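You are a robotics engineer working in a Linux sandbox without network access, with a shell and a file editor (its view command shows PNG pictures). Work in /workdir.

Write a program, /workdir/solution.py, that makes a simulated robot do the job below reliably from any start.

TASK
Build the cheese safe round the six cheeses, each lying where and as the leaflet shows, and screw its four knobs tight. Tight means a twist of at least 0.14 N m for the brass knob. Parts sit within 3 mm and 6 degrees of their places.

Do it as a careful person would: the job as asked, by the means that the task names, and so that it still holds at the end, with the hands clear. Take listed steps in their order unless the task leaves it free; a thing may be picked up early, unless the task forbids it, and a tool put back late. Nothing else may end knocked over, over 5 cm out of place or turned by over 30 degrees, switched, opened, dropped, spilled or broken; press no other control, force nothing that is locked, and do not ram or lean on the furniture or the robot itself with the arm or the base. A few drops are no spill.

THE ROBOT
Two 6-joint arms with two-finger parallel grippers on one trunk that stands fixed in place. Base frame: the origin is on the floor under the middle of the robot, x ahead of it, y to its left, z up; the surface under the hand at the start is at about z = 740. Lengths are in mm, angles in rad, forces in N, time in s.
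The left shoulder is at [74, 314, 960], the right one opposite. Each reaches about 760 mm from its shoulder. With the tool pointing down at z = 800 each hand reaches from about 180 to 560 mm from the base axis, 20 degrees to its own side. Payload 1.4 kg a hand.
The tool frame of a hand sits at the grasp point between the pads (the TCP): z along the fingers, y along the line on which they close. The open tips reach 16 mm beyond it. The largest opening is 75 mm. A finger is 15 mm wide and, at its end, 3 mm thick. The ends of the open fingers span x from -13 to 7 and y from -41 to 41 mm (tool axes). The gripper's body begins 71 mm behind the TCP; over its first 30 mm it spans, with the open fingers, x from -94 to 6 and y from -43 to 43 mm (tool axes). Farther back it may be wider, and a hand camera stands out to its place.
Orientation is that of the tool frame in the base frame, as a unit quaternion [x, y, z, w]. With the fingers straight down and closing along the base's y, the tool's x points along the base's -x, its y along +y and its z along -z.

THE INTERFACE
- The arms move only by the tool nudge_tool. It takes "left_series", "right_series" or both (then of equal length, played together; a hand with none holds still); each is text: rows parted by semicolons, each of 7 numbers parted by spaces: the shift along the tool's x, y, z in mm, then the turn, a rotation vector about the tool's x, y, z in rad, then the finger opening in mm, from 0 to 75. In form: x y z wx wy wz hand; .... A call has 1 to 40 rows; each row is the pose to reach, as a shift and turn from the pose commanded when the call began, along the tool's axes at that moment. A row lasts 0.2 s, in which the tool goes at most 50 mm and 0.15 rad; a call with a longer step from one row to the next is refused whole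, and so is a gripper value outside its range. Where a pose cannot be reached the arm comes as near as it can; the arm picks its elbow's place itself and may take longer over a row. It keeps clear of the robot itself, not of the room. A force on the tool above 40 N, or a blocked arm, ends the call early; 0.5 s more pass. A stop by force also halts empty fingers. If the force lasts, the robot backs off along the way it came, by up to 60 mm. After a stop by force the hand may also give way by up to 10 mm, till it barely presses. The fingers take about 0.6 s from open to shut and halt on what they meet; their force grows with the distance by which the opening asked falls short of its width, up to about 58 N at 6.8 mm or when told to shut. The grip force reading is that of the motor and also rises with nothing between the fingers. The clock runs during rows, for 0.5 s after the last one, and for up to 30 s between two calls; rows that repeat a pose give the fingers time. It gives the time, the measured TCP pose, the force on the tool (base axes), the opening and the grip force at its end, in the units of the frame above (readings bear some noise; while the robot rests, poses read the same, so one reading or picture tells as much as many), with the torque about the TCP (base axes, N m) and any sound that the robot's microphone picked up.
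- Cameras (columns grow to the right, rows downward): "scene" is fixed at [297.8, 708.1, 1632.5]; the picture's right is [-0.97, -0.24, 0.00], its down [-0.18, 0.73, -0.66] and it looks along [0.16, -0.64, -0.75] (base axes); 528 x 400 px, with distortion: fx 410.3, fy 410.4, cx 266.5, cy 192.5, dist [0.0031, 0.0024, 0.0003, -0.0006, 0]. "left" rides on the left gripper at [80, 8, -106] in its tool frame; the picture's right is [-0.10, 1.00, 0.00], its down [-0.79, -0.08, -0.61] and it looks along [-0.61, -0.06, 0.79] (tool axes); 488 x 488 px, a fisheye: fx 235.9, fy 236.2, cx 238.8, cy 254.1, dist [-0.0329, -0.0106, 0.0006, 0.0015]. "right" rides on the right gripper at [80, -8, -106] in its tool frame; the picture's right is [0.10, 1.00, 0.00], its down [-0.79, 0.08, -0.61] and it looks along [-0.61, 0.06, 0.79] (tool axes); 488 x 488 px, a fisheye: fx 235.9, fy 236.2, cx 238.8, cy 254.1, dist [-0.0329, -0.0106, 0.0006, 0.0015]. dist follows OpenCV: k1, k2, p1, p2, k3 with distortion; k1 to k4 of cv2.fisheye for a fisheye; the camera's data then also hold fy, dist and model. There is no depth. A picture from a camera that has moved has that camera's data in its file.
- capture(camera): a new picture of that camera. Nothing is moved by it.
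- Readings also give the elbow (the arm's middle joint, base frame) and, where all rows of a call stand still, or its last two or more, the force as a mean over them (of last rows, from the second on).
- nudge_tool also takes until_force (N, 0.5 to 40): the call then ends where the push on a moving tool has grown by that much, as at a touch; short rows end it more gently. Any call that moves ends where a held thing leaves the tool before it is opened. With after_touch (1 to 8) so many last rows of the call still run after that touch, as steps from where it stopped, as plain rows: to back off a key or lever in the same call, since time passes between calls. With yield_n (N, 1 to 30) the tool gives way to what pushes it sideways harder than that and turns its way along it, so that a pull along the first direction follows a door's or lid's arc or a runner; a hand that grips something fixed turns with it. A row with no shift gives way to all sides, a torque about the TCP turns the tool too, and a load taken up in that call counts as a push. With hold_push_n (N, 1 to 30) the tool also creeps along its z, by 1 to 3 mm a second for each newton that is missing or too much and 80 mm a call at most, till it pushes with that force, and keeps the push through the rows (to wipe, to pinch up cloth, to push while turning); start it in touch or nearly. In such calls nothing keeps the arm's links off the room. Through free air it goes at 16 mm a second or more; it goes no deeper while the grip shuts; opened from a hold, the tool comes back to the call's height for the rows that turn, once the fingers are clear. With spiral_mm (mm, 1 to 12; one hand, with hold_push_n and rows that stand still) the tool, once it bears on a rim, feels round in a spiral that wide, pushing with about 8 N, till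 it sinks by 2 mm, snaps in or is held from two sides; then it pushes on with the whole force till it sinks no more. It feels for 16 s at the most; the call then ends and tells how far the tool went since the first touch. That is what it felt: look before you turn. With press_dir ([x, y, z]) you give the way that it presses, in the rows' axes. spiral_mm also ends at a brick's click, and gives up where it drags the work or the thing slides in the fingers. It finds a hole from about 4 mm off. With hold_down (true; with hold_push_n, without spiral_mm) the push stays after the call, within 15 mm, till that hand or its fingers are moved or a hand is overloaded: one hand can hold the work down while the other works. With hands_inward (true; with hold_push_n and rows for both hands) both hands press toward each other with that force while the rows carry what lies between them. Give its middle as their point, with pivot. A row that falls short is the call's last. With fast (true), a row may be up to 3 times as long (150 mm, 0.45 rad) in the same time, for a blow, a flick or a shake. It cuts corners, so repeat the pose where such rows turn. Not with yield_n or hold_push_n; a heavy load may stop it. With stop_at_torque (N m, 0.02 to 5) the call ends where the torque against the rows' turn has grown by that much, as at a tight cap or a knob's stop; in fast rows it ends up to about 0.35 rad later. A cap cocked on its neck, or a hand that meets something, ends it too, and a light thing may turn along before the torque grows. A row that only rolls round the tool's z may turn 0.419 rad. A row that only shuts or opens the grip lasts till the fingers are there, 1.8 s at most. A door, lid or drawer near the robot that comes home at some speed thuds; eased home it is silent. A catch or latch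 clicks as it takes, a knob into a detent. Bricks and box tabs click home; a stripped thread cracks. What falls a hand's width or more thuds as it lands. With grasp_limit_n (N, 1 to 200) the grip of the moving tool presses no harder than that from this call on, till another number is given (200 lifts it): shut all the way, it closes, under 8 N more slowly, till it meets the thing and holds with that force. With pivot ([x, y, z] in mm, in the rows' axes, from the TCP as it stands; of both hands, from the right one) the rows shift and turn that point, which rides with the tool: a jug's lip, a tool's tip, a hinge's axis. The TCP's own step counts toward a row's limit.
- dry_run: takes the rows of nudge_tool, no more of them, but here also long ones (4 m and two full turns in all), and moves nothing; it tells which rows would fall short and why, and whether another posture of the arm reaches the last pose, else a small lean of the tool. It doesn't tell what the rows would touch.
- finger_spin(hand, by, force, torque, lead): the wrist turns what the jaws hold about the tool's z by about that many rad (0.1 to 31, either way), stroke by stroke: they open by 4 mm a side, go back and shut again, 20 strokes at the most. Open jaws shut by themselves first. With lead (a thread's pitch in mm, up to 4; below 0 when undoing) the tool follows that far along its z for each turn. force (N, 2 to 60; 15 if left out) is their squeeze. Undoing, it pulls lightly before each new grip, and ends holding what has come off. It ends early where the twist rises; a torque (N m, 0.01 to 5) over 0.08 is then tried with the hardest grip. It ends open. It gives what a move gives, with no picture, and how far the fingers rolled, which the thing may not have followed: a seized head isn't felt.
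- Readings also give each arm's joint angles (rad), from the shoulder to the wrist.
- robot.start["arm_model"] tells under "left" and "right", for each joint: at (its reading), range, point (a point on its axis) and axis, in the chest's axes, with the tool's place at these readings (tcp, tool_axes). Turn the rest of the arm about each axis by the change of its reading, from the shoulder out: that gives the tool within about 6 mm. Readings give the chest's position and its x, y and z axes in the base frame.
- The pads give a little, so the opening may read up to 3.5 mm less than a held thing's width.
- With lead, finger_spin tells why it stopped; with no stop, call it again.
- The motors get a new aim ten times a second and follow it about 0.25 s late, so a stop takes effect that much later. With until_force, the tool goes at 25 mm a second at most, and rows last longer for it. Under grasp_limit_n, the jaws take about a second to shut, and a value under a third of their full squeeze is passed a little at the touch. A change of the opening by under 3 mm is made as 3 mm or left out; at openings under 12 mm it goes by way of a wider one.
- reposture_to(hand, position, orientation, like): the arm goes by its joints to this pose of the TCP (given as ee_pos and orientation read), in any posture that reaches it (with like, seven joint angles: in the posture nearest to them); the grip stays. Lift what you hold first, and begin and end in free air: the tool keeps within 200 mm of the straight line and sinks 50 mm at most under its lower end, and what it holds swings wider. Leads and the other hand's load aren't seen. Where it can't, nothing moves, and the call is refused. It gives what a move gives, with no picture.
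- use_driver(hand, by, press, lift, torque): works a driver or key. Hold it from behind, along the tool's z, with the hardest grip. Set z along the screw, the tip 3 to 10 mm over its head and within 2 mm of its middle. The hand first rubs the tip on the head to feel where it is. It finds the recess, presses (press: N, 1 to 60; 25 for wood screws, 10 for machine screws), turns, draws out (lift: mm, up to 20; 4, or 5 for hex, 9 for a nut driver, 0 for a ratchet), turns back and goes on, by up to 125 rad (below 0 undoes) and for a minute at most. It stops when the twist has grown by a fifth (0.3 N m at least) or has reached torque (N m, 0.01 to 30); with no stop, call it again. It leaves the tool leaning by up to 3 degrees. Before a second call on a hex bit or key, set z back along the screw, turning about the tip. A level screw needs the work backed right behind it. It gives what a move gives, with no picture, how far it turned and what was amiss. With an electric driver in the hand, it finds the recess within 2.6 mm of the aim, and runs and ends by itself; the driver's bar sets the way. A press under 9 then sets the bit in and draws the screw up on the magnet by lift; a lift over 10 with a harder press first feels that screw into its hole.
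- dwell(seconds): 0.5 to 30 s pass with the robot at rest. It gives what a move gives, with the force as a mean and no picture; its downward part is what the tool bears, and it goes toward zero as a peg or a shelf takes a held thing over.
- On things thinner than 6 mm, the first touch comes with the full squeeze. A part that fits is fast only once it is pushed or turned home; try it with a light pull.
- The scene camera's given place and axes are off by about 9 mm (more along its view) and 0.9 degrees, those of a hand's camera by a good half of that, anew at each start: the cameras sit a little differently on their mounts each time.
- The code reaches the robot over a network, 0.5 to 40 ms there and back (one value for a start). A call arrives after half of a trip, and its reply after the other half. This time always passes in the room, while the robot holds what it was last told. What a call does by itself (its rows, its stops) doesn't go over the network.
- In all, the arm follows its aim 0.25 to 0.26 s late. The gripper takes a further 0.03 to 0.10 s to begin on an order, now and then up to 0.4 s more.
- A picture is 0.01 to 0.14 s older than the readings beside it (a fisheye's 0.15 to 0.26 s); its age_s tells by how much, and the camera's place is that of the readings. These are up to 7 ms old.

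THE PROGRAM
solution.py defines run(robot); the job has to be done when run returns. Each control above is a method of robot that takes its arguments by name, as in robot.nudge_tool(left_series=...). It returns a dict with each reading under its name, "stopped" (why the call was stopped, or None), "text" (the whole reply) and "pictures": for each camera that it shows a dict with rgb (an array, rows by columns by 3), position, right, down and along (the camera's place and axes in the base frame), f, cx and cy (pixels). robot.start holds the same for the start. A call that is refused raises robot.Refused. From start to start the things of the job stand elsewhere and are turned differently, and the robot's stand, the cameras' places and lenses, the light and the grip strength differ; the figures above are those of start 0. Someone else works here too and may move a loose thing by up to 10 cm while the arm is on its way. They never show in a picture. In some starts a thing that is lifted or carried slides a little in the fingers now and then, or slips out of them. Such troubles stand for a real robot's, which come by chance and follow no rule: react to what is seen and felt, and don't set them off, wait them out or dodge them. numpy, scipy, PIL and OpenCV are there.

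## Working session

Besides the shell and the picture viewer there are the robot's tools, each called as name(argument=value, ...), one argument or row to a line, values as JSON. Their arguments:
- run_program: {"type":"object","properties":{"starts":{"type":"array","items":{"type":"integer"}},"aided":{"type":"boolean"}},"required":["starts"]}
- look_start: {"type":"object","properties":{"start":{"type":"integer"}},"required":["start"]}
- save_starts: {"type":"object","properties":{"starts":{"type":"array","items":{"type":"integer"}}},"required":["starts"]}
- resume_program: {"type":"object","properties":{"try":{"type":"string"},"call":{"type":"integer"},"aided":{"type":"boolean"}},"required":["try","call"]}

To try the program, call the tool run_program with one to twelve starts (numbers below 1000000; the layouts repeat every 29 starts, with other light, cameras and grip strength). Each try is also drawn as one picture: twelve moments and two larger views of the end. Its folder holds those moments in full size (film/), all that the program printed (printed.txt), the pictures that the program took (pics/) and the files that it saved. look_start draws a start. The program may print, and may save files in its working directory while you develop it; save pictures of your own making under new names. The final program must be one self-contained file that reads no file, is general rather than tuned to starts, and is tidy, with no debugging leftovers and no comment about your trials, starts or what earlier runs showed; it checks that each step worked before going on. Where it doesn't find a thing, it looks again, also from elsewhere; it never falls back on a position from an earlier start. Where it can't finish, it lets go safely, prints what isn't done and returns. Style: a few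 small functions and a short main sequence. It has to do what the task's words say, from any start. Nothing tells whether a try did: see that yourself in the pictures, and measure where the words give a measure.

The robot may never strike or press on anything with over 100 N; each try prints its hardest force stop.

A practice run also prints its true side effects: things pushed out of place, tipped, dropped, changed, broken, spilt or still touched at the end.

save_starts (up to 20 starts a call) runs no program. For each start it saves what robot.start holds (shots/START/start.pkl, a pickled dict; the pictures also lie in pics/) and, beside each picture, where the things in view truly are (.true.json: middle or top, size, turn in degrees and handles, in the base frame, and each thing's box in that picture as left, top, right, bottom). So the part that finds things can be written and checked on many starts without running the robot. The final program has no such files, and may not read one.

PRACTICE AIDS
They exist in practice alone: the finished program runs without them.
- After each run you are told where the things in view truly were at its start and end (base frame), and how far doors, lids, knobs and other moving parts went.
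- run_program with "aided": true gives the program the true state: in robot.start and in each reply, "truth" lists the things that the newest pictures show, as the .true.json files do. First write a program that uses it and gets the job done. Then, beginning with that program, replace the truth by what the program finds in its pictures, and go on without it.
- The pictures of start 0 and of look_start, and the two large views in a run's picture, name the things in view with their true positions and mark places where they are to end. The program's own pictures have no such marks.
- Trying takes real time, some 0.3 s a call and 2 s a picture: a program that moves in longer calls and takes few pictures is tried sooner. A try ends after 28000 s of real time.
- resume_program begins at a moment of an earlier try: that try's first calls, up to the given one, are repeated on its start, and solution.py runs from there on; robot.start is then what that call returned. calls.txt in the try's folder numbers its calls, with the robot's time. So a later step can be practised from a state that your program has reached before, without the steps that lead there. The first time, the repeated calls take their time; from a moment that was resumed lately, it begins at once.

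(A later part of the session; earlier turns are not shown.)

```bash
cd /workdir && ls src && wc -l src/*.py solution.py && grep -n "def standing" -A48 src/d_find.py
```

```text
a_math.py
b_shapes.py
c_belief.py
d_find.py
e_motion.py
f_plan.py
g_job.py
h_main.py
x2.py
x3.py
x4.py
x5.py
x6.py
x7.py
x8.py
x_log.py
   155 src/a_math.py
   200 src/b_shapes.py
   364 src/c_belief.py
   321 src/d_find.py
   167 src/e_motion.py
   263 src/f_plan.py
   667 src/g_job.py
   633 src/h_main.py
    17 src/x2.py
    32 src/x3.py
    13 src/x4.py
    33 src/x5.py
    17 src/x6.py
    34 src/x7.py
    29 src/x8.py
    71 src/x_log.py
  2714 solution.py
  5730 total
183:    def standing(self, thing, count, sigma=lying(3, 5), table=None):
184-        """Guesses at where a thing stands upright on the table, or on the given part of it."""
185-        others = [t for t in thing.belief.things if t.known and t.parent is None]
186-        table = self.table_top(others) if table is None else table
187-        inside = np.cumsum(table.any(1))[:, None] > 10 if thing.kind in SLABS else distances(table) > 15
188-        found = self.candidates(thing, inside & ~covered(others) & (GRID[..., 0] > TRUNK[1, 0] - 5), count + 3)
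189-        return [Guess(T, sigma, 0.3 * likeness) for T, likeness in found]
190-
191-    def anywhere(self, thing, count, allowed):
192-        """Guesses at where and how a thing has come to lie."""
193-        falls = [(0, 0)] + FALLS.get(thing.kind, [])
194-        found = [option for fall in falls for option in self.candidates(thing, allowed, count, fall)]
195-        guesses, last = [], thing.trail[-1]
196-        found += [(flat(*(last[:2, 3] + aside), 0, yaw_of(last)), 0) for aside in [0, *disc(10, n=6)]]
197-        gentle = thing.kind in CHEESES and last[2, 2] > 0.85 and last[2, 3] < TABLE + 30  # too low a fall to tip it
198-        for T, likeness in found:
199-            bonus = 0.1 * likeness - (0.03 + 0.05 * gentle) * (T[2, 2] < 0.9)
200-            poses = toppled(thing.shape, T, self.tops)
201-            if likeness or not poses[1:]:
202-                guesses.append(Guess(T if likeness else poses[0], lying(4, 6), bonus))
203-            if poses[1:]:
204-                guesses += [Guess(leaning, spread(4, 4, 4, 8, 8, 6), bonus - 0.04) for leaning in poses]
205-        return guesses
206-
207-
208-def panel_signs(picture, P):
209-    """How much a picture speaks for a wooden frame, and for gauze, at some points, beyond what known things explain."""
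210-    C = picture.recall().arm.camera.pose()
211-    uv, sight = picture.project(apply(inv(C), P)).reshape(len(P), -1, 2), P.reshape(-1, 3) - C[:3, 3]
212-    warm = np.clip(picture.tones(picture.colours(uv))[..., 1].ravel() / 0.3 - 1, 0, 1)
213-    depth, paint, _ = cast_rays(picture, unit(sight))
214-    seen = (depth + 6 > np.linalg.norm(sight, axis=1)) & picture.shows(uv).ravel()
215-    frame = warm * (2.1 - (TONES[paint, 1] > 0.15)) - 1
216-    gauze = (1 - warm) * (0.55 + 0.7 * (TONES[paint, 1] > 0.3)) - 0.5
217-    return np.reshape(seen * [frame, gauze], (2, *P.shape[:3]))
218-
219-
220-def panel_guesses(panel, pictures, spot, step=5, rim=21):
221-    """Guesses at how a panel stands, leans or lies round a spot."""
222-    P = np.moveaxis(np.mgrid[0:230:step, -270:270:step, -270:270:step], 0, 3)[..., ::-1] + (*spot[:2], TABLE + 4)
223-    signs, options, guesses = np.float32(np.mean([panel_signs(picture, P) for picture in pictures], 0)), [], []
224-    rings = [rect(panel.shape.high[0] - inset, PANEL_HEIGHT / 2 - inset) for inset in (7, 24)]
225-    marks = np.array([np.vstack(np.linspace(ring, np.roll(ring, 1, 0), 5, False)) @ (EX, EZ) for ring in rings])
226-    for yaw, tilt, roll in itertools.product(range(0, 360, 6), range(0, 91, 10), (0, 12, -12, 45, -45, 90)):
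227-        R = rot(yaw * DEG * EZ) @ rot(tilt * DEG * EX) @ rot(roll * DEG * EY)
228-        offsets = np.round(marks @ R.T / step).astype(int)[..., ::-1]
229-        half = np.array([offsets[..., 0].max(), rim, rim])
230-        score = sum(layer[tuple(map(slice, half + offset, offset - half - 1))]
231-                    for layer, ring in zip(signs, offsets) for offset in ring) / len(marks[0]) - 0.03 * bool(roll)
```

```bash
cd /workdir && grep -n "^def pick" -A75 src/g_job.py && grep -n "2.2 + 0.2" -B25 -A25 src/h_main.py
```

```text
426:def pick(job, move, thing):
427-    """Takes a thing up, and looks how it lies in the hand."""
428-    if move.arm is None:
429-        raise Trouble("the %s is out of reach" % thing.kind)
430-    arm, racked = move.arm, thing.parent is job.rack
431-    note("PICK", thing.kind, move.cost, arm.hand, "tilt", np.arcsin(-(thing.pose() @ move.grasp.pick)[2, 0]) / DEG, "w", move.grasp.width, brief(thing.pose())[:2], thing.tilt() / DEG, "->", brief(move.goal), np.arccos(move.goal[2, 2] * .99999) / DEG, np.arcsin(-(move.goal @ move.grasp.pick)[2, 0]) / DEG)
432-    job.make_way(arm)
433-    hover(job, arm, thing, move.grasp)
434-    take_hold(job, arm, thing, move.grasp)
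435-    low, lifted = arm.pose(), shifted(arm.pose(), LIFT.get(thing.kind, 8) * EZ)
436-    arm.line(lifted, 6)
437-    arm.line(retreat(arm, lifted, 25))
438-    if racked and observe(arm, *job.rack.with_riders()) < 0.45 and not arm.has_dropped():
439-        arm.line(low, 6)
440-        arm.held, arm.blocked = None, arm.blocked + [low]
441-        thing.put(job.rack, inv(job.rack.pose()) @ thing.trail[0], spread(3, 0.5, 0.5, 1, 0.2, 0.3))
442-        raise Trouble("the rack came up with the panel")
443-    observe(arm, thing)
444-    note("  in hand", job.belief.mean[thing.index] / spread(1, 1, 1, 1, 1, 1), "lag", arm.lag(), arm.width, arm.reply[arm.hand + "_grip_force"])
445-    return arm
446-
447-
448-def holding(arm, goal, height=0.0):
449-    """The tool pose that holds the thing in the hand at some height over its goal."""
450-    return shifted(goal, height * EZ) @ inv(arm.held.local())
451-
452-
453-def has_slid(thing):
454-    return np.any(np.abs(thing.belief.mean[thing.index]) > spread(4, 4, 4, 4, 4, 4))
455-
456-
457-def check_hold(job, arm, parent, local):
458-    """Looks at the held thing, which may have slid in the fingers, and at the place where it is to be set."""
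459-    thing, group = arm.held, parent.with_riders() if parent else []
460-    if arm.has_dropped():
461-        raise Trouble("the %s has slipped out of the fingers" % thing.kind)
462-    thing.loosen(spread(0.4, 0.1, 0.1 if thing.kind in SMALL else 0.4, 0.1, 0.4, 0.1))
463-    picture = arm.look()
464-    match = match_up(picture, thing, *arm.parts)
465-    if not parent:
466-        glance(job, picture)
467-    elif edges_in_view(picture, group) > 30 and match_up(picture, *group) < 0.25:
468-        snap(picture, [thing, *group, *arm.parts])
469-        give_up_on(parent)
470-    snap(picture, [thing, *group, *arm.parts])
471-    if has_slid(thing):
472-        tool = holding(arm, parent.pose() @ local if parent else local)
473-        if np.isinf(awkwardness(arm, tool[None], arm.width + 6, 10, job.terrain())[0]):
474-            raise Trouble("the %s has slid too far in the fingers" % thing.kind)
475-    return match
476-
477-
478-def release(arm, parent, local, sigma):
479-    """Lets go of a thing that has come to rest about at this pose, draws the hand back and looks at it."""
480-    thing, arm.held = arm.held, None
481-    thing.put(parent, local, sigma)
482-    arm.open(arm.width + (7 if parent else 14))
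483-    arm.line(retreat(arm, arm.pose(), max(35, thing.top() - arm.pose()[2, 3] + 28)))
484-    if thing.tilt() > UPRIGHT:
485-        thing.lose()
486-    elif observe(arm, thing, *[t for t in (parent.with_riders() if parent else []) if t is not thing]) < 0.3:
487-        give_up_on(thing)
488-    note("  left at", brief(inv(local) @ thing.local()))
489-
490-
491-def lay(job, arm, parent, local, look=True):
492-    """Sets the held thing down on the table (no parent) or, with more care, on the base."""
493-    def goal():
494-        return parent.pose() @ local if parent else local
495-    thing, drift = arm.held, np.zeros(3)
496-    job.go(arm, holding(arm, goal(), DROP.get(thing.kind, 35) + 12 if parent else 30))
497-    if look:
498-        check_hold(job, arm, parent, local)
499-    if thing.kind in LIFT:  # a post or panel may hang higher or lower than it seems
500-        height, press = (15, 5) if thing.kind in PANELS else (5, 2.5)
501-        arm.line(holding(arm, local, height + 1), 8)
458-            note("trouble", trouble)
459-            draw_back(job, arm)
460-            if attempt or job.missing():
461-                raise
462-            report(job, trouble)
463-
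464-
465-def inspect(job, things):
466-    """Checks from two sides that these things are on the base; notes which of the loose ones lie askew."""
467-    loose, rest = [t for t in things if t.kind not in DEPTH], [t for t in job.base.with_riders() if t not in things]
468-    for thing in loose:
469-        thing.loosen(lying(0.8, 1.5))
470-    matches = []
471-    for picture in view(job, apply(job.base.pose(), max(t.local()[2, 3] for t in things) * EZ), 2, 150):
472-        match_up(picture, *rest, *picture.arm.parts)
473-        matches.append([match_up(picture, thing, enough=0.45 if thing in loose else -1) for thing in things])
474-        snap(picture, job.base.with_riders())
475-    job.checks.update(things)
476-    job.unchecked.difference_update(things)
477-    walled_in = any(t.kind in DEPTH for t in job.base.with_riders())
478-    for thing, match in zip(things, np.max(matches, 0)):
479-        note("  inspected", thing.kind, brief(thing.local())[[0, 1, 5]], off_place(job, thing), match)
480-        if match < (0.3 if thing in loose else 0.25):
481-            thing.lose()
482-            job.unchecked.add(thing)
483:        elif thing in loose and off_place(job, thing) > (3.2 if walled_in else min(2.2 + 0.2 * job.checks[thing], 2.8)):
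484-            job.askew.add(thing)
485-
486-
487-# ---------------------------------------------------------------- the knobs
488-
489-STROKES = np.array([[pinch((0, 0, 13 - THREAD), yaw, tilt) for yaw in range(360, -360, -10)]
490-                    for tilt in range(-20, 41, 10)])
491-TIGHT = 0.2  # N m, with a margin over the 0.14 asked for
492-MOST_TURNS = 10
493-
494-
495-def can_turn(arm, tools):
496-    return np.minimum(arm.reach(tools), arm.reach(above(tools, 30)) + 0.05) > 0.1
497-
498-
499-def stroke_angles(arm, places):
500-    """For each tilt of the hand, the longest stroke round a knob in degrees, less a little for the tilt."""
501-    free, run, longest = can_turn(arm, places[..., None, None, :, :] @ STROKES), 0, 0
502-    for k in range(free.shape[-1]):
503-        run = (run + 10) * free[..., k]
504-        longest = np.maximum(longest, run)
505-    return np.minimum(longest - 10, 220) - np.abs(np.arange(-20, 41, 10))
506-
507-
508-def plan_stroke(job, place):
```

```bash
cd /workdir && sed -n 95,190p src/d_find.py
```

```text
    cloud = apply(rest, thing.shape.points)
    low, high = cloud.min(0)[:2] - 14, cloud.max(0)[:2] + 14
    step = np.clip((high - low).max() / 60, 1, 3)
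    xy = np.stack(np.meshgrid(*(np.arange(a, b, step) for a, b in zip(low, high)), indexing="ij"), -1)
    height, paint = np.zeros(xy.shape[:2]), np.zeros(xy.shape[:2], np.uint8)
    rays = unit(np.dstack([xy, np.full(xy.shape[:2], -1e5)])).reshape(-1, 3)
    for part in thing.with_riders():
        T = inv(part.pose()) @ thing.pose() @ inv(rest)
        for solid in part.shape.solids:
            z = 1e5 + (solid.hit(apply(T, 1e5 * EZ), rays @ T[:3, :3].T)[0] * rays[:, 2]).reshape(height.shape)
            paint[z > height], height = solid.paint, np.maximum(height, z)
    depth, away = (cv2.distanceTransform(np.uint8(m), cv2.DIST_L2, 3) * step for m in (paint > 0, paint == 0))
    marks, some = np.dstack([xy, np.round(height / 8) * 8, paint]), np.random.default_rng(0).permutation
    rim = (depth > 2) & ((depth < 10) | (paint == PAINT["mat"]) | (height > 100))
    rim &= (paint != PAINT["hole"]) & (paint != PAINT["vague"]) & ((paint != PAINT["brass"]) | (height.max() < 100))
    inside = np.vstack([some(marks[(paint == p) & rim])[:60] for p in np.unique(paint[rim])])
    around = some(marks[(away > 3) & (away < 9)])[:50]
    around[:, 2] = np.round(min(cloud[:, 2].max(), 56) / 12) * 8
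    return ([(x, y, z, int(p)) for x, y, z, p in group] for group in (inside, around))


class Overhead:
    """Maps from above: how much each spot, at a given height, looks like a given paint in some pictures.

    Known things are left out, but for slabs that something may lie on: where these are bare, they count as table.
    """

    def __init__(self, pictures):
        bodies = pictures[0].arm.belief.bodies()
        standing = [b for b in bodies if not isinstance(b.parent, Linkage)]
        slabs = [b for b in standing if b.kind in SLABS]
        self.ground, self.tops, self.views, self.maps = heights(slabs), heights(standing), [], {}
        for picture in pictures:
            C, tones = picture.recall().arm.camera.pose(), picture.tones(picture.rgb)
            clear = picture.shows(np.moveaxis(np.indices(tones.shape[:2]), 0, 2))
            clear &= painted(picture, [b for b in bodies if b not in slabs]) == 0
            paints = painted(picture, sorted(slabs, key=Frame.top))
            like_slab = np.minimum(1.5 * like_paint(tones, paints), 0.85) * (paints > 0)
            bare = np.maximum(like_table(tones, clear), like_slab)
            self.views.append((picture, C, np.float32(np.dstack([tones, bare, clear]))))

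    def likeness(self, paint, height):
        if (paint, height) not in self.maps:
            total, weights = 0.005 * (paint == PAINT["table"]), 0.01
            P = np.dstack([GRID, self.ground + height])
            shadow = shade(self.views[0][0].arm.belief, P)
            for picture, C, layers in self.views:
                X = np.float32(apply(inv(C), P))
                far, seen = np.linalg.norm(X, axis=2), cv2.remap(layers, np.float32(picture.project(X)), None, 1)
                weight, table = seen[..., 4] * (350 / far) ** 3 * (C[2, 3] - TABLE) / far, seen[..., 3]
                like = (1.4 * table if paint == PAINT["table"]
                        else (1 - table ** 2) * like_paint(seen[..., :3], paint, shadow))
                total, weights = total + weight * like, weights + weight
            self.maps[paint, height] = np.float32(np.minimum(total / weights, 1))
        return self.maps[paint, height]

    def table_top(self, things):
        """Where the table's top is, with all that lies on it."""
        seen = cv2.morphologyEx(np.uint8(self.likeness(PAINT["table"], 0) > 0.5), cv2.MORPH_OPEN, np.ones((3, 3)))
        _, labels, stats, _ = cv2.connectedComponentsWithStats(seen)
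        top = (labels == 1 + stats[1:, -1].argmax()) | covered(things)
        ends = top[:, np.abs(GRID[0, :, 1]) > 470].sum(1)  # between the ends, the robot's stand is as blue as the table
        top[:np.flatnonzero(ends[:100] < ends[100:150].mean() / 2).max(initial=0) + 1] = top[:, [0, -1]] = False
        return cv2.morphologyEx(np.pad(np.uint8(top), 20), cv2.MORPH_CLOSE, np.ones((35, 35)))[20:-20, 20:-20] > 0

    def candidates(self, thing, allowed, count, fall=(0, 0)):
        """The poses at which the maps look most like the thing, upright or fallen, and how much they do."""
        rest = resting(thing.shape, rot(fall[0] * DEG * EY) @ rot(fall[1] * DEG * EZ))
        inside, around = top_view(thing, rest)
        folds = 1 if fall[0] % 180 else TURNS.get(thing.kind, 2)
        yaws = np.arange(0, 360 / folds if folds < 12 else 1, 4 if thing.shape.size > 120 else 12) * DEG

        def match(marks, yaw):
            total = np.zeros(np.add(GRID.shape[:2], 120), np.float32)
            for x, y, height, paint in marks:
                i, j = 60 - np.round(rot(yaw * EZ)[:2, :2] @ (x, y) / CELL).astype(int)
                total[i:i + len(GRID), j:j + GRID.shape[1]] += self.likeness(paint, height)
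            return total[60:-60, 60:-60] / len(marks)
        scores = np.empty((len(yaws), *allowed.shape), np.float32)
        for k, yaw in enumerate(yaws):
            scores[k] = (match(inside, yaw) * match(around, yaw)) ** 2 * allowed
        for _ in range(count):
            k, i, j = np.unravel_index(scores.argmax(), scores.shape)
            if scores[k, i, j] > 0.02:
                yield flat(*GRID[i, j], self.ground[i, j], yaws[k]) @ rest, scores[k, i, j]
            turn = np.abs(np.angle(np.exp(1j * folds * (yaws - yaws[k])))) / folds
            scores[turn < 0.5, max(i - 5, 0):i + 6, max(j - 5, 0):j + 7] = 0

    def standing(self, thing, count, sigma=lying(3, 5), table=None):
        """Guesses at where a thing stands upright on the table, or on the given part of it."""
        others = [t for t in thing.belief.things if t.known and t.parent is None]
        table = self.table_top(others) if table is None else table
        inside = np.cumsum(table.any(1))[:, None] > 10 if thing.kind in SLABS else distances(table) > 15
        found = self.candidates(thing, inside & ~covered(others) & (GRID[..., 0] > TRUNK[1, 0] - 5), count + 3)
        return [Guess(T, sigma, 0.3 * likeness) for T, likeness in found]
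```

```bash
cd /workdir && sed -n 1,330p src/g_job.py
```

```text
# ---------------------------------------------------------------- the work place

THREAD = 6.0  # how high a knob sits on its stud before it is turned
PLACES = {  # in the base's frame, in the leaflet's order
    "pyramid": [flat(0, 0, BASE_TOP)], "white": [flat(-52, 0, BASE_TOP)], "yellow": [flat(52, 0, BASE_TOP)],
    "shelf": [flat(0, 0, BASE_TOP)], "heart": [flat(-52, 0, BASE_TOP + SHELF_TOP)],
    "log": [flat(0, 0, BASE_TOP + SHELF_TOP)], "square": [flat(52, 0, BASE_TOP + SHELF_TOP)],
    "post": [flat(*corner, BASE_TOP, k * np.pi / 2) for k, corner in enumerate(CORNERS)],
    "short": [flat(x, 0, BASE_TOP, np.pi / 2) for x in (-100, 100)], "long": [flat(0, y, BASE_TOP) for y in (-75, 75)],
    "roof": [flat(0, 0, BASE_TOP + POST_HEIGHT)],
    "knob": [flat(*corner, BASE_TOP + POST_HEIGHT + ROOF_THICK + THREAD) for corner in CORNERS]}


class Job:
    """The arms, the things, the room round them, and how far the work has come."""

    def __init__(self, robot):
        self.belief = Belief()
        self.arms = self.left, self.right = [Arm(robot, self.belief, hand) for hand in SIDE]
        kinds = ("base", "roof", "shelf", "post rack", "panel rack", *CHEESES) + ("knob", "post") * 4 + PANELS * 2
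        self.things = self.belief.things = [Frame(self.belief, kind) for kind in kinds]
        self.base, self.roof, self.shelf, post_rack, self.rack = self.things[:5]
        for post, x in zip(self.all("post"), POST_SLOTS):
            post.put(post_rack, flat(x, 0, POST_RACK_TOP), spread(0.5, 0.5, 0.5, 0.7, 0.7, 2))
        for panel, y in zip(self.all("short") + self.all("long"), PANEL_SLOTS):
            panel.put(self.rack, flat(0, y, 6), spread(1, 0.5, 0.5, 1, 0.2, 0.3))
        self.slots = {t: [(t.parent, t.local())] for t in self.things if t.parent}
        self.table = self.fixed = self.site = self.rack_home = None
        self.unchecked, self.checks, self.askew, self.tight = set(), Counter(), set(), set()

    def all(self, *kinds):
        return [t for t in self.things if t.kind in kinds]

    def on_table(self):
        return [t for t in self.things if t.known and t.parent is None]

    def standing(self):
        return [t for t in self.belief.bodies() if t.parent not in self.arms]

    def missing(self):
        return [t for t in self.things if not t.known]

    def fallen(self):
        """The parts that have come to lie on their sides or on something, the uppermost first."""
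        return sorted((t for t in self.on_table() if t.kind in PLACES
                       and (t.tilt() > UPRIGHT or t.pose()[2, 3] + t.shape.low[2] > TABLE + 3)), key=lambda t: -t.top())

    def map_room(self, table):
        """Notes where the table is, and keeps the hands off the leaflet, the wall and the robot's shoulders."""
        x, y = np.moveaxis(GRID, 2, 0)
        tall = (~table & (x > np.percentile(x[table], 35))) | (np.hypot(x - 65, np.abs(y) - 300) < 66)
        self.table = self.belief.table = table
        self.fixed = np.int16(np.kron(np.where(tall, 1100, TABLE), np.ones((int(CELL),) * 2)))

    def terrain(self, *without, built=False):
        """The room without some things; if asked, with the safe as it will stand once it is built."""
        bodies = [(t.shape, t.pose()) for t in self.standing() if t not in without]
        return Terrain(self.fixed, bodies + [(self.roof.shape, self.site @ PLACES["roof"][0])] * built)

    def go(self, arm, T):
        arm.follow(route(arm, T, self.terrain()))
        note("  LAG", arm.lag()) if np.linalg.norm(arm.lag()) > 7 else 0
        arm.check_lag()

    def park(self, arm):
        if gap(arm.pose(), parking(arm))[0] > 30:
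            self.go(arm, parking(arm))

    def make_way(self, arm):
        self.park(self.right if arm is self.left else self.left)

    def catch_up(self):
        """Sets the arms' models back to the present after work on older pictures."""
        for arm in self.arms:
            arm.read(arm.reply)


def parking(arm):
    return pose((300, 500 * arm.side, 1010), tool_frame(0.5 * arm.side, 0.2))


# ---------------------------------------------------------------- looking

VIEWS = (((420, 60, 1070), -9, 30, 0), ((400, 170, 1020), -50, 25, 10), ((340, 60, 990), 14, 8, -8),
         ((330, 330, 1010), 6, 10, 0), ((440, 380, 1010), -6, 32, 0), ((390, 430, 1000), -75, 15, 20))
SPOTS = [(x, y, TABLE) for x in (240, 460, 680) for y in (-100, 150, -350, 400)]


def sweep(arm, T):
    """Goes to a pose high over the table."""
    arm.follow(np.linspace(ik(arm.side, arm.aim), arm.joints_for(T), 20))


def overview(arm):
    for (x, y, z), yaw, tilt, lean in VIEWS:
        frame = tool_frame(yaw * arm.side * DEG, tilt * DEG, lean * arm.side * DEG)
        sweep(arm, pose((x, y * arm.side - 40, z), frame))
        yield arm.look()
    sweep(arm, parking(arm))


def calibrate(job, pictures):
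    """Learns the errors of one arm and its camera from how its pictures show the fingers and the base."""
    parts = pictures[0].arm.parts
    best_fit(pictures[0].recall(), parts, 12, 0.8)
    for picture in pictures:
        find([job.base], [picture], 0.5, sigma=lying(30, 8))
        if job.base.known:
            return [best_fit(picture.recall(), parts + [job.base], 8) for picture in pictures]
    raise Hopeless("the base is nowhere to be seen")


def survey(job):
    """Photographs the table with both hands, calibrates them on the base, and finds the things."""
    sweep(job.left, parking(job.left))
    right, left = list(overview(job.right)), list(overview(job.left))
    calibrate(job, right)
    calibrate(job, left)
    for picture in right:
        best_fit(picture.recall(), [job.base], 8)
    passes = (0.5, "roof", "shelf"), (0.5, "post rack"), (0.5, "panel rack"), (0.62, *SMALL), (0.55, *SMALL)
    for least, *kinds in passes:
        find([t for t in job.missing() if t.kind in kinds], right + left, least)
    job.map_room(Overhead(right + left).table_top(job.on_table()))
    job.site = job.base.pose()
    job.catch_up()
    note("MISSING", [t.kind for t in job.missing()])


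def view(job, spot, count, far, variety=2):
    """Moves a hand to look at a spot from several sides, and gives a picture from each."""
    tools = np.array([pose(spot, tool_frame(yaw * DEG, tilt * DEG)) @ pose((-24, 0, -far - more))
                      for yaw in range(0, 360, 20) for tilt in range(-15, 46, 15) for more in (0, 60)])
    terrain, eyes = job.terrain(), tools[:, :3] @ (80, 0, -106, 1)
    slant = np.abs(np.linalg.norm(unit(eyes - spot)[:, :2], axis=1) - 0.5) + (eyes[:, 0] < TRUNK[1, 0] + 10)
    blind = np.exp(-terrain.clearance(np.linspace(eyes, spot + 15 * EZ, 40, axis=1)[:, :34]) / 8)
    poor = 2 * slant + (3 + variety) * blind + np.resize((0, 2.5), len(tools))
    cost = np.array([awkwardness(arm, tools, 75, 0, terrain) + poor + 3 * bool(arm.held) for arm in job.arms])
    for n in range(count):
        k, best = np.unravel_index(cost.argmin(), cost.shape)
        if np.isfinite(cost[k, best]):
            job.make_way(job.arms[k])
            job.go(job.arms[k], tools[best])
            cost += variety * np.exp(-np.sum((eyes - eyes[best]) ** 2, 1) / 150 ** 2)
            cost[1 - k] += 4 * (n == 0)
            yield job.arms[k].look()


def seats(job, thing):
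    """Where a thing belongs, as pairs of what it stands in and its pose there."""
    options = job.slots.get(thing, []) + [(job.base, T) for T in PLACES.get(thing.kind, [])]
    return [(parent, T) for parent, T in options if parent.known]


def adopt(job, thing):
    """Notes what a found thing stands on, if it is upright on the table, in its slot or about in its place."""
    for parent, seat in seats(job, thing) + [(None, flat(*thing.pose()[:2, 3], TABLE - thing.shape.low[2]))]:
        T = inv(parent.pose()) @ thing.pose() if parent else thing.pose()
        x, y, z = apply(inv(seat), T[:3, 3])
        lean = np.clip(T[2, 1], -0.13, 0.13) * (parent is job.rack)  # as far as a slot allows
        near = abs(x) < (30 if thing.kind in PANELS else 10) and abs(y) < 10 and -10 < z < 4
        if near and thing.tilt() < UPRIGHT + abs(lean) / 2:
            spot = seat if parent is job.base and thing.kind in PANELS else T  # the posts hide a panel's ends
            local = flat(*spot[:2, 3], seat[2, 3], yaw_of(T)) @ pose(R=rot(lean * EX))
            return thing.put(parent, local, lying(1, 1.5))


def look_for(job, thing, spot, close):
    """Looks for a thing round a spot, from afar or from close by, and tells whether it was found."""
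    def guesses(overhead, thing, count):
        former = [thing.pose()] * close + thing.trail + [parent.pose() @ T for parent, T in seats(job, thing)]
        far = np.where(job.table, np.linalg.norm(GRID - spot[:2], axis=2), np.inf)
        if thing.kind in PANELS:
            new = panel_guesses(thing, pictures, spot)
        elif thing.trail and thing.kind in PLACES:
            new = overhead.anywhere(thing, 4 if thing.kind == "knob" else 3, far < (60 if close else 280))
            if not close and np.allclose(spot[:2], thing.trail[-1][:2, 3]):  # it may lie on something of its own colour
                count, reach = (90, 85) if thing.kind in SMALL else (20, 200)
                new += overhead.anywhere(thing, count, (overhead.ground > TABLE) * np.exp(-(far / reach) ** 2))
        else:
            new = overhead.standing(thing, 30 if thing.kind in SMALL else count, table=far < (75 if close else 250))
        return new + [Guess(T, spread(3, 3, 2, 3, 3, 4), 0.03) for T in former]
    pictures, far = [], 85 + thing.shape.size / 2 if close else 217
    jostled = [t for t in job.all(*PANELS) if t.parent is job.rack and job.rack.known and thing.kind in PANELS]
    for panel in jostled:
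        panel.loosen(spread(2, 0, 0, 3, 0, 0))
    count = {"log": 5, "knob": 4}.get(thing.kind, 3) if close or thing.kind in PANELS else 2
    for picture in view(job, spot, count, far, 6 if thing.kind in SMALL else 2):
        fit(picture, picture.arm.parts + jostled + [t for t in job.on_table() if t is not thing])
        pictures.append(picture)
    checkpoint(job, "look#")
    find([thing], pictures, 0.5 if close else 0.35, guesses)
    snap(pictures[-1].recall(), [thing] * thing.known + pictures[-1].arm.parts) if pictures else 0
    job.catch_up()
    if pictures and not thing.known:  # something else may have been moved over it
        glance(job, pictures[-1])
    note("SEARCH", thing.kind, np.round(spot), "close" * close, *[brief(thing.pose()), thing.tilt() / DEG] * thing.known)
    return thing.known


def search(job, things):
    """Looks for missing things till one is found: where they were last, and then all over the table."""
    tops = heights(job.standing())
    last = [(thing, np.append(T[:2, 3], tops[cells(T[:3, 3])])) for thing in things for T in thing.trail[::-1]]
    others = [(things[0], spot) for spot in np.array(SPOTS)]
    first = (last + others)[0][1]
    for thing, spot in last + sorted(others, key=lambda pair: np.linalg.norm(pair[1] - first)) + last:
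        if look_for(job, thing, spot, False) and look_for(job, thing, thing.middle(), True):
            return adopt(job, thing)
    raise Hopeless("the %s is nowhere to be seen" % things[0].kind)


def match_up(picture, thing, *others, enough=0.68):
    """Fits things to a picture, allowing that the first has shifted; tells how well it and its riders matched."""
    arm, belief, group = picture.arm, thing.belief, thing.with_riders()
    loose = thing.parent if thing.kind in LIFT and isinstance(thing.parent, Frame) else thing
    sigma, jolts = lying(6, 4), np.random.default_rng(0).normal(size=(7, 6)) * np.c_[[0, 1, 1, 1, 2, 2, 2]]
    if thing is arm.held:
        swing, sink = np.r_[0 * EY, EY], np.r_[-(arm.pose() @ PADS)[2, :3], 0 * EY]
        sigma = spread(4, 0.3, 4, 0.5, 5, 0.5)
        jolts = [k * swing for k in (0, 1.5, -1.5, 3, -3, 5, -5)] + [k * sink for k in (2, 4, 6)]
    hidden = edges_in_view(picture, group) < (40 if thing.kind in PANELS else 15)
    tries = 1 if group[1:] else 11 if thing is arm.held and thing.kind in LIFT else 4  # before a fair match will do
    mean, cov, results = belief.mean, belief.cov, []
    for jolt in (None, *jolts):
        belief.mean, belief.cov, start = mean, cov, 0 * mean
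        if results:
            loose.loosen(sigma * np.maximum(1, np.abs(jolt)))
            belief.loosen(arm.slack, 2 * arm.SLACK * (thing is not arm.held))
            start[loose.index] = jolt * sigma
        scores = fit(picture, [thing, *others], 9 if results else 7, jolt=start)
        match = 0.5 if hidden else overall([scores[t] for t in group if t in scores])
        results.append((match - (0.12 if thing is arm.held else 0.08) * bool(results), belief.mean, belief.cov))
        if hidden or max(result[0] for result in results) > min(enough, 1 if len(results) < tries else 0.52):
            break
    match, belief.mean, belief.cov = max(results, key=lambda result: result[0])
    if match < 0.3:
        belief.mean, belief.cov = mean, cov
    note("  see", arm.hand, "%.2f:" % match, *["%s %.2f/%d" % (t.kind, *v) for t, v in scores.items()], "WIDE %.2f" % results[0][0] if match != results[0][0] else "", "HIDDEN" * bool(hidden))
    return match


def observe(arm, thing, *others):
    picture = arm.look()
    match = match_up(picture, thing, *others, *arm.parts)
    snap(picture, [thing, *others, *arm.parts])
    return match


def give_up_on(thing):
    thing.lose()
    raise Trouble("the %s is not where it should be" % thing.kind)


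def glance(job, picture):
    """Notices if something nearby, which the picture should show well, has gone from its place."""
    belief, eye = job.belief, picture.arm.camera.pose()[:3, 3]
    for thing in job.on_table():
        group = thing.with_riders()
        if not thing.losses and np.linalg.norm(thing.middle() - eye) < 330 and edges_in_view(picture, group) > 25:
            saved = belief.mean, belief.cov
            thing.loosen(lying(2, 2))
            match = overall(fit(picture, group).values())
            belief.mean, belief.cov = saved
            note("  glance", thing.kind, match, edges_in_view(picture, group)) if match < 0.4 else 0
            if match < 0.2:
                give_up_on(thing)


# ---------------------------------------------------------------- choosing how to move a thing

Move = namedtuple("Move", "cost arm grasp goal")
DETOUR = 9.0  # what it costs to set a thing down on the way and take it anew


def alike(kind, T):
    """All poses in which a thing looks the same as in this one."""
    n = TURNS.get(kind, 2)
    return np.array([T @ flat(0, 0, 0, 2 * np.pi * k / n) for k in range(n)])


def goals_of(job, kind):
    return np.concatenate([alike(kind, job.site @ place) for place in PLACES[kind]])


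def plan_move(job, thing, goals, penalty=0.0, rise=None):
    """The easiest arm, grasp and goal by which to move a thing in one go."""
    terrain, grasps, best = job.terrain(thing), grasps_for(thing), Move(np.inf, None, None, None)
    for arm in job.arms:
        take = grasps.taking(arm, thing.pose(), terrain)
        usable = grasps.only(np.isfinite(take))
        before = take[np.isfinite(take)] + np.reshape(penalty, (-1, 1)) + np.zeros((len(goals), 1))
        bound = before + in_parts(lambda part: usable.leaving(arm, part[:, None], rise=rise), goals)
        for chunk in np.array_split(np.argsort(bound, None), bound.size // 100 + 1):
            k, g = np.unravel_index(chunk, bound.shape) if bound.size else ([], [])
            if not len(k) or bound[k[0], g[0]] + 0.4 > best.cost or np.isinf(bound[k[0], g[0]]):
                break
            cost = before[k, g] + usable.only(g).leaving(arm, goals[k], terrain, rise)
            if cost.min() < best.cost:
                best = Move(cost.min(), arm, usable.only(g[cost.argmin()]), goals[k[cost.argmin()]])
    return best


def least_distance(distance, thing, poses):
    """The least value of a map under a thing, for each pose."""
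    cloud = np.vstack([thing.shape.cloud * (k, k, 0) for k in (1, 0.5)])
    return distance[cells(placed(cloud[np.unique(cloud // 12, axis=0, return_index=True)[1]], poses))].min(-1)


def onward_cost(job, thing, stops, goals):
    """What it would cost to bring a thing from each of some places to one of its goals."""
    def cost(part):
        free = grasps.taking(arm, part) + leave
        best = np.argsort(free)[:, :4]
        return np.minimum(free.min(1) + 20, (grasps.only(best).taking(arm, part, later) + leave[best]).min(1))
    terrain, later, grasps, least = job.terrain(thing), job.terrain(thing, built=True), GRASPS[thing.kind], 60.0
    for arm in job.arms:
        leave = np.minimum(np.min([grasps.leaving(arm, goal, terrain) for goal in goals], 0), 30)
        least = np.minimum(least, in_parts(cost, stops))
    return least


def stopovers(job, thing, goals, keep_free=False):
    """Free places on the table for a thing, and how ill each suits it on its way to one of its goals."""
    kind, spots, taken = thing.kind, GRID[::7, ::7], covered([t for t in job.on_table() if t is not thing]) | keep_free
    room = np.minimum(distances(job.table) - 5, distances(~taken))
    yaws = np.arange(0, 2 * np.pi / TURNS.get(kind, 2) - 0.1, np.pi / 6)
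    stops = np.array([flat(x, y, TABLE - thing.shape.low[2], yaw)
```

```bash
cd /workdir && sed -n 330,426p src/g_job.py && sed -n 530,667p src/g_job.py
```

```text
    stops = np.array([flat(x, y, TABLE - thing.shape.low[2], yaw)
                      for x, y in spots[(room[cells(spots)] > 25) & (spots[..., 0] < 640)] for yaw in yaws])
    stops = stops[in_parts(lambda part: least_distance(room, thing, part), stops) > (15 if kind in SMALL else 25)]
    stops = stops[np.argsort(np.linalg.norm((2 * stops - thing.pose() - goals[0])[:, :2, 3], axis=1))[:480 * len(yaws)]]
    stops = np.random.default_rng(0).permutation(stops)[:160 * len(yaws)]
    if not len(stops):
        raise Trouble("there is no room on the table for the " + kind)
    cost = onward_cost(job, thing, stops, goals) + 60 / np.clip(least_distance(room, thing, stops), 20, 60)
    cost += np.linalg.norm(stops[:, :2, 3] - goals[0, :2, 3], axis=1) / 300
    stops = np.array([alike(kind, T) for T in stops])
    return stops.reshape(-1, 4, 4), np.repeat(cost, stops.shape[1])


def tipping_axis(T):
    """The axis of its own about which a thing in this pose has been tipped."""
    return unit(np.cross(T[2, :3], EZ)) if T[2, 2] > -0.96 else EY


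def tipped(thing, stops, cost, axes, most):
    """The best places, also with the thing tipped about axes of its own: a hand may not turn far enough to right it."""
    best, angles = np.argsort(cost)[:480], np.arange(0, most, np.pi / (14 if thing.kind in SMALL else 2))
    rests = [inv(resting(thing.shape)) @ resting(thing.shape, rot(angle * axis)) for axis in axes for angle in angles]
    poses = np.concatenate([stops[best] @ rest for rest in rests])
    tilt = np.arccos(np.clip(poses[:, 2, 2], -1, 1))
    top_ahead = 1 + poses[:, 0, 2]  # what stays on its side is easiest to right with its top toward the robot
    return poses, np.tile(cost[best], len(rests)) + 12 * tilt + 10 * (tilt > 0.8) * top_ahead


# ---------------------------------------------------------------- taking and leaving

PADS = pose(10 * EZ, rot(-35 * DEG * EY))  # what a held thing turns about; z is the camera's line of sight


def hover(job, arm, thing, grasp):
    """Brings the open fingers over a thing, and takes a close look at it."""
    root = thing if thing.parent in (None, job.base) else thing.parent
    arm.opening = grasp.width + 2 * FINGER_GAP
    for _ in range(3):
        before = thing.pose()
        job.go(arm, retreat(arm, before @ grasp.pick, max(35, thing.top() - (before @ grasp.pick)[2, 3] + 32)))
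        root.loosen(lying(2, 2))
        if thing.kind in PANELS:
            thing.loosen(spread(1.5, 0.3, 0, 2, 0, 0))
        picture = arm.look()
        match = match_up(picture, thing, *[t for t in root.with_riders() if t is not thing], *arm.parts)
        snap(picture, root.with_riders() + arm.parts)
        glance(job, picture)
        if match < 0.36:
            give_up_on(min(root, thing, key=lambda t: t.losses))
        if thing.kind == "post" and thing.losses and thing.tilt() < UPRIGHT and (k := grooves_turn(picture, thing)):
            thing.put(thing.parent, thing.local() @ flat(0, 0, 0, k * np.pi / 2), lying(1, 1.5))
            raise Trouble("a post's grooves face another way than it seemed")
        note("  moved", brief(inv(before) @ thing.pose()))
        if gap(before @ grasp.pick, thing.pose() @ grasp.pick)[0] < 7:
            break


def raise_edge(job, arm, panel, grasp):
    """Raises a lying panel's edge on the lower finger till it lies along the pads, and gives the pose it then has."""
    turn = min(HALF_TURNS, key=lambda T: gap(T @ grasp.pick, grasp.held)[1])
    lean = rotvec((turn @ grasp.pick @ inv(grasp.held))[:3, :3])
    hinge = pose(2 * panel.shape.middle - grasp.held[:3, 3])
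    poses = np.array([panel.pose() @ turn @ hinge @ pose(R=rot(part * lean)) @ inv(hinge) for part in (1, 0.75, 0.5)])
    raised = poses[np.argmin(awkwardness(arm, poses @ grasp.held, arm.opening, 0, job.terrain(panel)) + (4, 2, 0))]
    note("  under", brief(inv(panel.pose() @ grasp.pick) @ arm.pose()), arm.lag(), "raise", gap(raised, panel.pose() @ turn)[1] / DEG, "of", np.linalg.norm(lean) / DEG)
    snap(arm.look(), [panel])
    arm.line(raised @ grasp.held, 4)
    panel.put(None, raised, np.zeros(6))
    snap(arm.look(), [panel])
    return raised


def take_hold(job, arm, thing, grasp):
    """Lowers the fingers round a thing and shuts them on it."""
    before = thing.pose()
    arm.line(before @ grasp.pick)
    if thing.parent is job.rack and thing.tilt() > 3 * DEG:
        before, grasp = flat(*before[:3, 3], yaw_of(before)), grasp._replace(pick=grasp.held)
        arm.line(before @ grasp.pick, 4)
    arm.settle(before @ grasp.pick)
    if thing.kind in PANELS and grasp.width > 8:
        before, grasp = raise_edge(job, arm, thing, grasp), grasp._replace(pick=grasp.held, width=8)
    off = inv(arm.pose()) @ before @ grasp.pick
    note("  at grasp", brief(off), "lag", arm.lag())
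    arm.grip(FORCE[thing.kind])
    note("  grip", arm.width, arm.reply[arm.hand + "_grip_force"], arm.lag())
    if not 0.6 * grasp.width - 2 < arm.width < grasp.width + (1.5 if thing.kind == "knob" else 6):
        arm.blocked.append(arm.pose())
        give_up_on(thing)
    slip = twist(np.array([off[0, 3], 0, off[2, 3], 0, rotvec(off[:3, :3])[1], 0]))
    sigma = spread(1.2, 0.5, 0.25, 1, 1.5, 1) if thing.kind in SMALL else spread(1.5, 0.5, 1.5, 1, 2, 1)
    thing.put(arm, slip @ inv(grasp.held), sigma * (3 if thing.tilt() > UPRIGHT else 1), PADS).trail = [before]
    arm.held, arm.held_width = thing, arm.width
    job.askew.discard(thing)


def pick(job, move, thing):
    arm = pick(job, move, thing)
    return put_down(job, arm) if rolled else lay(job, arm, None, move.goal)


def put_down(job, arm):
    """Frees a hand by setting what it holds on the table."""
    thing = arm.held
    rolled = thing.kind == "knob" or thing.kind in SMALL and has_slid(thing)
    if rolled:  # pictures then tell poorly how it lies between the fingers
        job.belief.reset(thing.index, np.zeros(6))
    hold = inv(thing.local())
    axes = [hold[:3, 1], -hold[:3, 1], tipping_axis(thing.trail[-1])]
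    stops, cost = tipped(thing, *stopovers(job, thing, goals_of(job, thing.kind)), axes, 3.1)
    terrain = job.terrain()
    for some in np.array_split(np.argsort(cost + awkwardness(arm, stops @ hold, 0, 30)), len(stops) // 400 + 1):
        total = cost[some] + awkwardness(arm, stops[some] @ hold, arm.width + 14, 30, terrain)
        if np.isfinite(total.min()):
            note("PUT DOWN", thing.kind, brief(stops[some[total.argmin()]]))
            job.make_way(arm)
            lay(job, arm, None, stops[some[total.argmin()]], look=not rolled)
            return thing.lose() if rolled and thing.known else None
    raise Trouble("there is no place to set down the " + thing.kind)


# ---------------------------------------------------------------- getting over troubles

def draw_back(job, arm):
    """Takes a hand up into free air, and notes whether it still holds its thing."""
    if arm.held and not arm.has_dropped():
        arm.grip(FORCE[arm.held.kind])
    if arm.has_dropped():
        arm.held.lose(-arm.overrun)
        arm.held = None
    if not arm.held and arm.opening == 0:
        arm.open(arm.width + 10)
    terrain, cloud = job.terrain(), hand_cloud(arm.width)
    if arm.held:
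        cloud = np.vstack([cloud, apply(arm.held.local(), arm.held.shape.cloud)])
    tools = np.array([shifted(arm.pose(), h * EZ) if arm.held else above(arm.pose(), h) for h in range(0, 141, 10)])
    clear = (terrain.clearance(placed(cloud, tools), 8) > 2) | (arm.reach(tools) < 0.03)
    if clear.argmax() or np.linalg.norm(arm.lag()) > 8:
        arm.line(tools[max(clear.argmax(), 1)], 6)


def drags(job, panel, terrain):
    """Spots on a fallen panel, shifts by which to draw them, and what it would then cost to take the panel.

    A steep panel is drawn upright by its top; a lying one till it juts out over an edge, for a finger to get under.
    """
    def level(shift):
        return apply(toppled(panel.shape, shifted(start, shift), ground)[-1], panel.shape.middle)[2]
    start, grasps, ground = panel.pose(), grasps_for(panel), heights([t for t in job.standing() if t is not panel])
    if panel.tilt() < 37 * DEG:
        top = PANEL_HEIGHT * start[:3, 2]
        yield start[:3, 3] + top + 3 * EZ, np.append(-top[:2], max(PANEL_HEIGHT - 8 - top[2], 0)), 0
    for shift in np.vstack([disc(far, n=12) for far in (15, 30, 45, 60, 80)]) @ np.eye(2, 3):
        way = placed(panel.shape.cloud, np.array([shifted(start, t * shift) for t in (0.4, 0.7, 1)]))
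        slides = abs(start[2, 1]) > 0.9 and terrain.clearance(way, -4).min()
        if slides and abs(level(shift + 15 * unit(shift)) - level(0)) < 3:
            take = min(grasps.taking(arm, shifted(start, shift), terrain).min() for arm in job.arms)
            yield panel.middle() + 4 * EZ, shift, take + np.linalg.norm(shift) / 40


def plan_drag(job, panel):
    """The arm, the tool pose and the shift that make a fallen panel clearly easier to take, if any do."""
    terrain, best = job.terrain(panel), Move(taking_cost(job, panel) - 5, None, None, None)
    for spot, shift, take in drags(job, panel, terrain) if best.cost > 4 and panel.tilt() > UPRIGHT else ():
        tools = np.array([pose(spot, tool_frame(yaw * DEG, tilt * DEG)) @ pose((-6, 0, -16))
                          for yaw in range(0, 360, 8) for tilt in range(0, 46, 9)])
        uneven = 40 * np.abs(tools[:, :3, 1] @ panel.pose()[:3, 1])
        for arm in job.arms:
            cost = take + uneven + sum(awkwardness(arm, T, 24, 30, terrain) for T in (tools, shifted(tools, shift))) / 2
            best = min(best, Move(cost.min(), arm, tools[cost.argmin()], shift), key=lambda move: move.cost)
    return best


def drag(job, panel, move):
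    """Draws a panel along under the fingertips, after a close look at it."""
    arm, before = move.arm, panel.middle()
    note("DRAG", arm.hand, move.goal, move.cost, panel.tilt() / DEG)
    arm.opening = 24.0
    job.make_way(arm)
    job.go(arm, shifted(move.grasp, 35 * EZ))
    panel.loosen(lying(2, 2))
    if observe(arm, panel) < 0.36:
        give_up_on(panel)
    tool = shifted(move.grasp, panel.middle() - before + 4 * EZ)
    arm.line(tool, 7)
    arm.settle(tool)
    arm.sink(3)
    snap(arm.look(), [panel])
    goal = shifted(arm.pose(), move.goal)
    arm.nudge(move.goal, step=4)
    for _ in range(2):
        arm.nudge(arm.miss(goal)[0] * (0.6, 0.6, 0), step=4)
    note("  dragged", arm.miss(goal)[0], arm.lag(), arm.reply[arm.hand + "_wrist_force"])
    snap(arm.look(), [panel])
    panel.lose(move.goal)
    arm.line(shifted(arm.pose(), 40 * EZ), 6)


def recover(job):
    """Finds what is lost, frees the hands, and sets what has fallen upright on the table."""
    for _ in range(16):
        if job.missing():
            search(job, job.missing())
        elif job.left.held or job.right.held:
            put_down(job, job.left if job.left.held else job.right)
        elif job.fallen():
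            thing = job.fallen()[0]
            if thing.kind in PANELS and (move := plan_drag(job, thing)).arm:
                drag(job, thing, move)
            else:
                make_room(job, thing)
                set_aside(job, thing, goals_of(job, thing.kind))
        else:
            return
    raise Hopeless("a fallen part can't be set upright")


def report(job, trouble):
    """Tells of a trouble, after which all that stands on the base has to be checked again."""
    print("Trouble:", trouble)
    job.unchecked.update(job.things)


def persist(job, step, *args):
    """Carries out a step; after a trouble, puts things right and tries anew."""
    for attempt in range(8):
        try:
            for arm in job.arms if attempt else ():
                draw_back(job, arm)
            recover(job)
            return step(job, *args)
        except (Trouble, job.left.robot.Refused) as trouble:
            note("TROUBLE", trouble)
            report(job, trouble)
    raise Hopeless("a step failed time and again")
```

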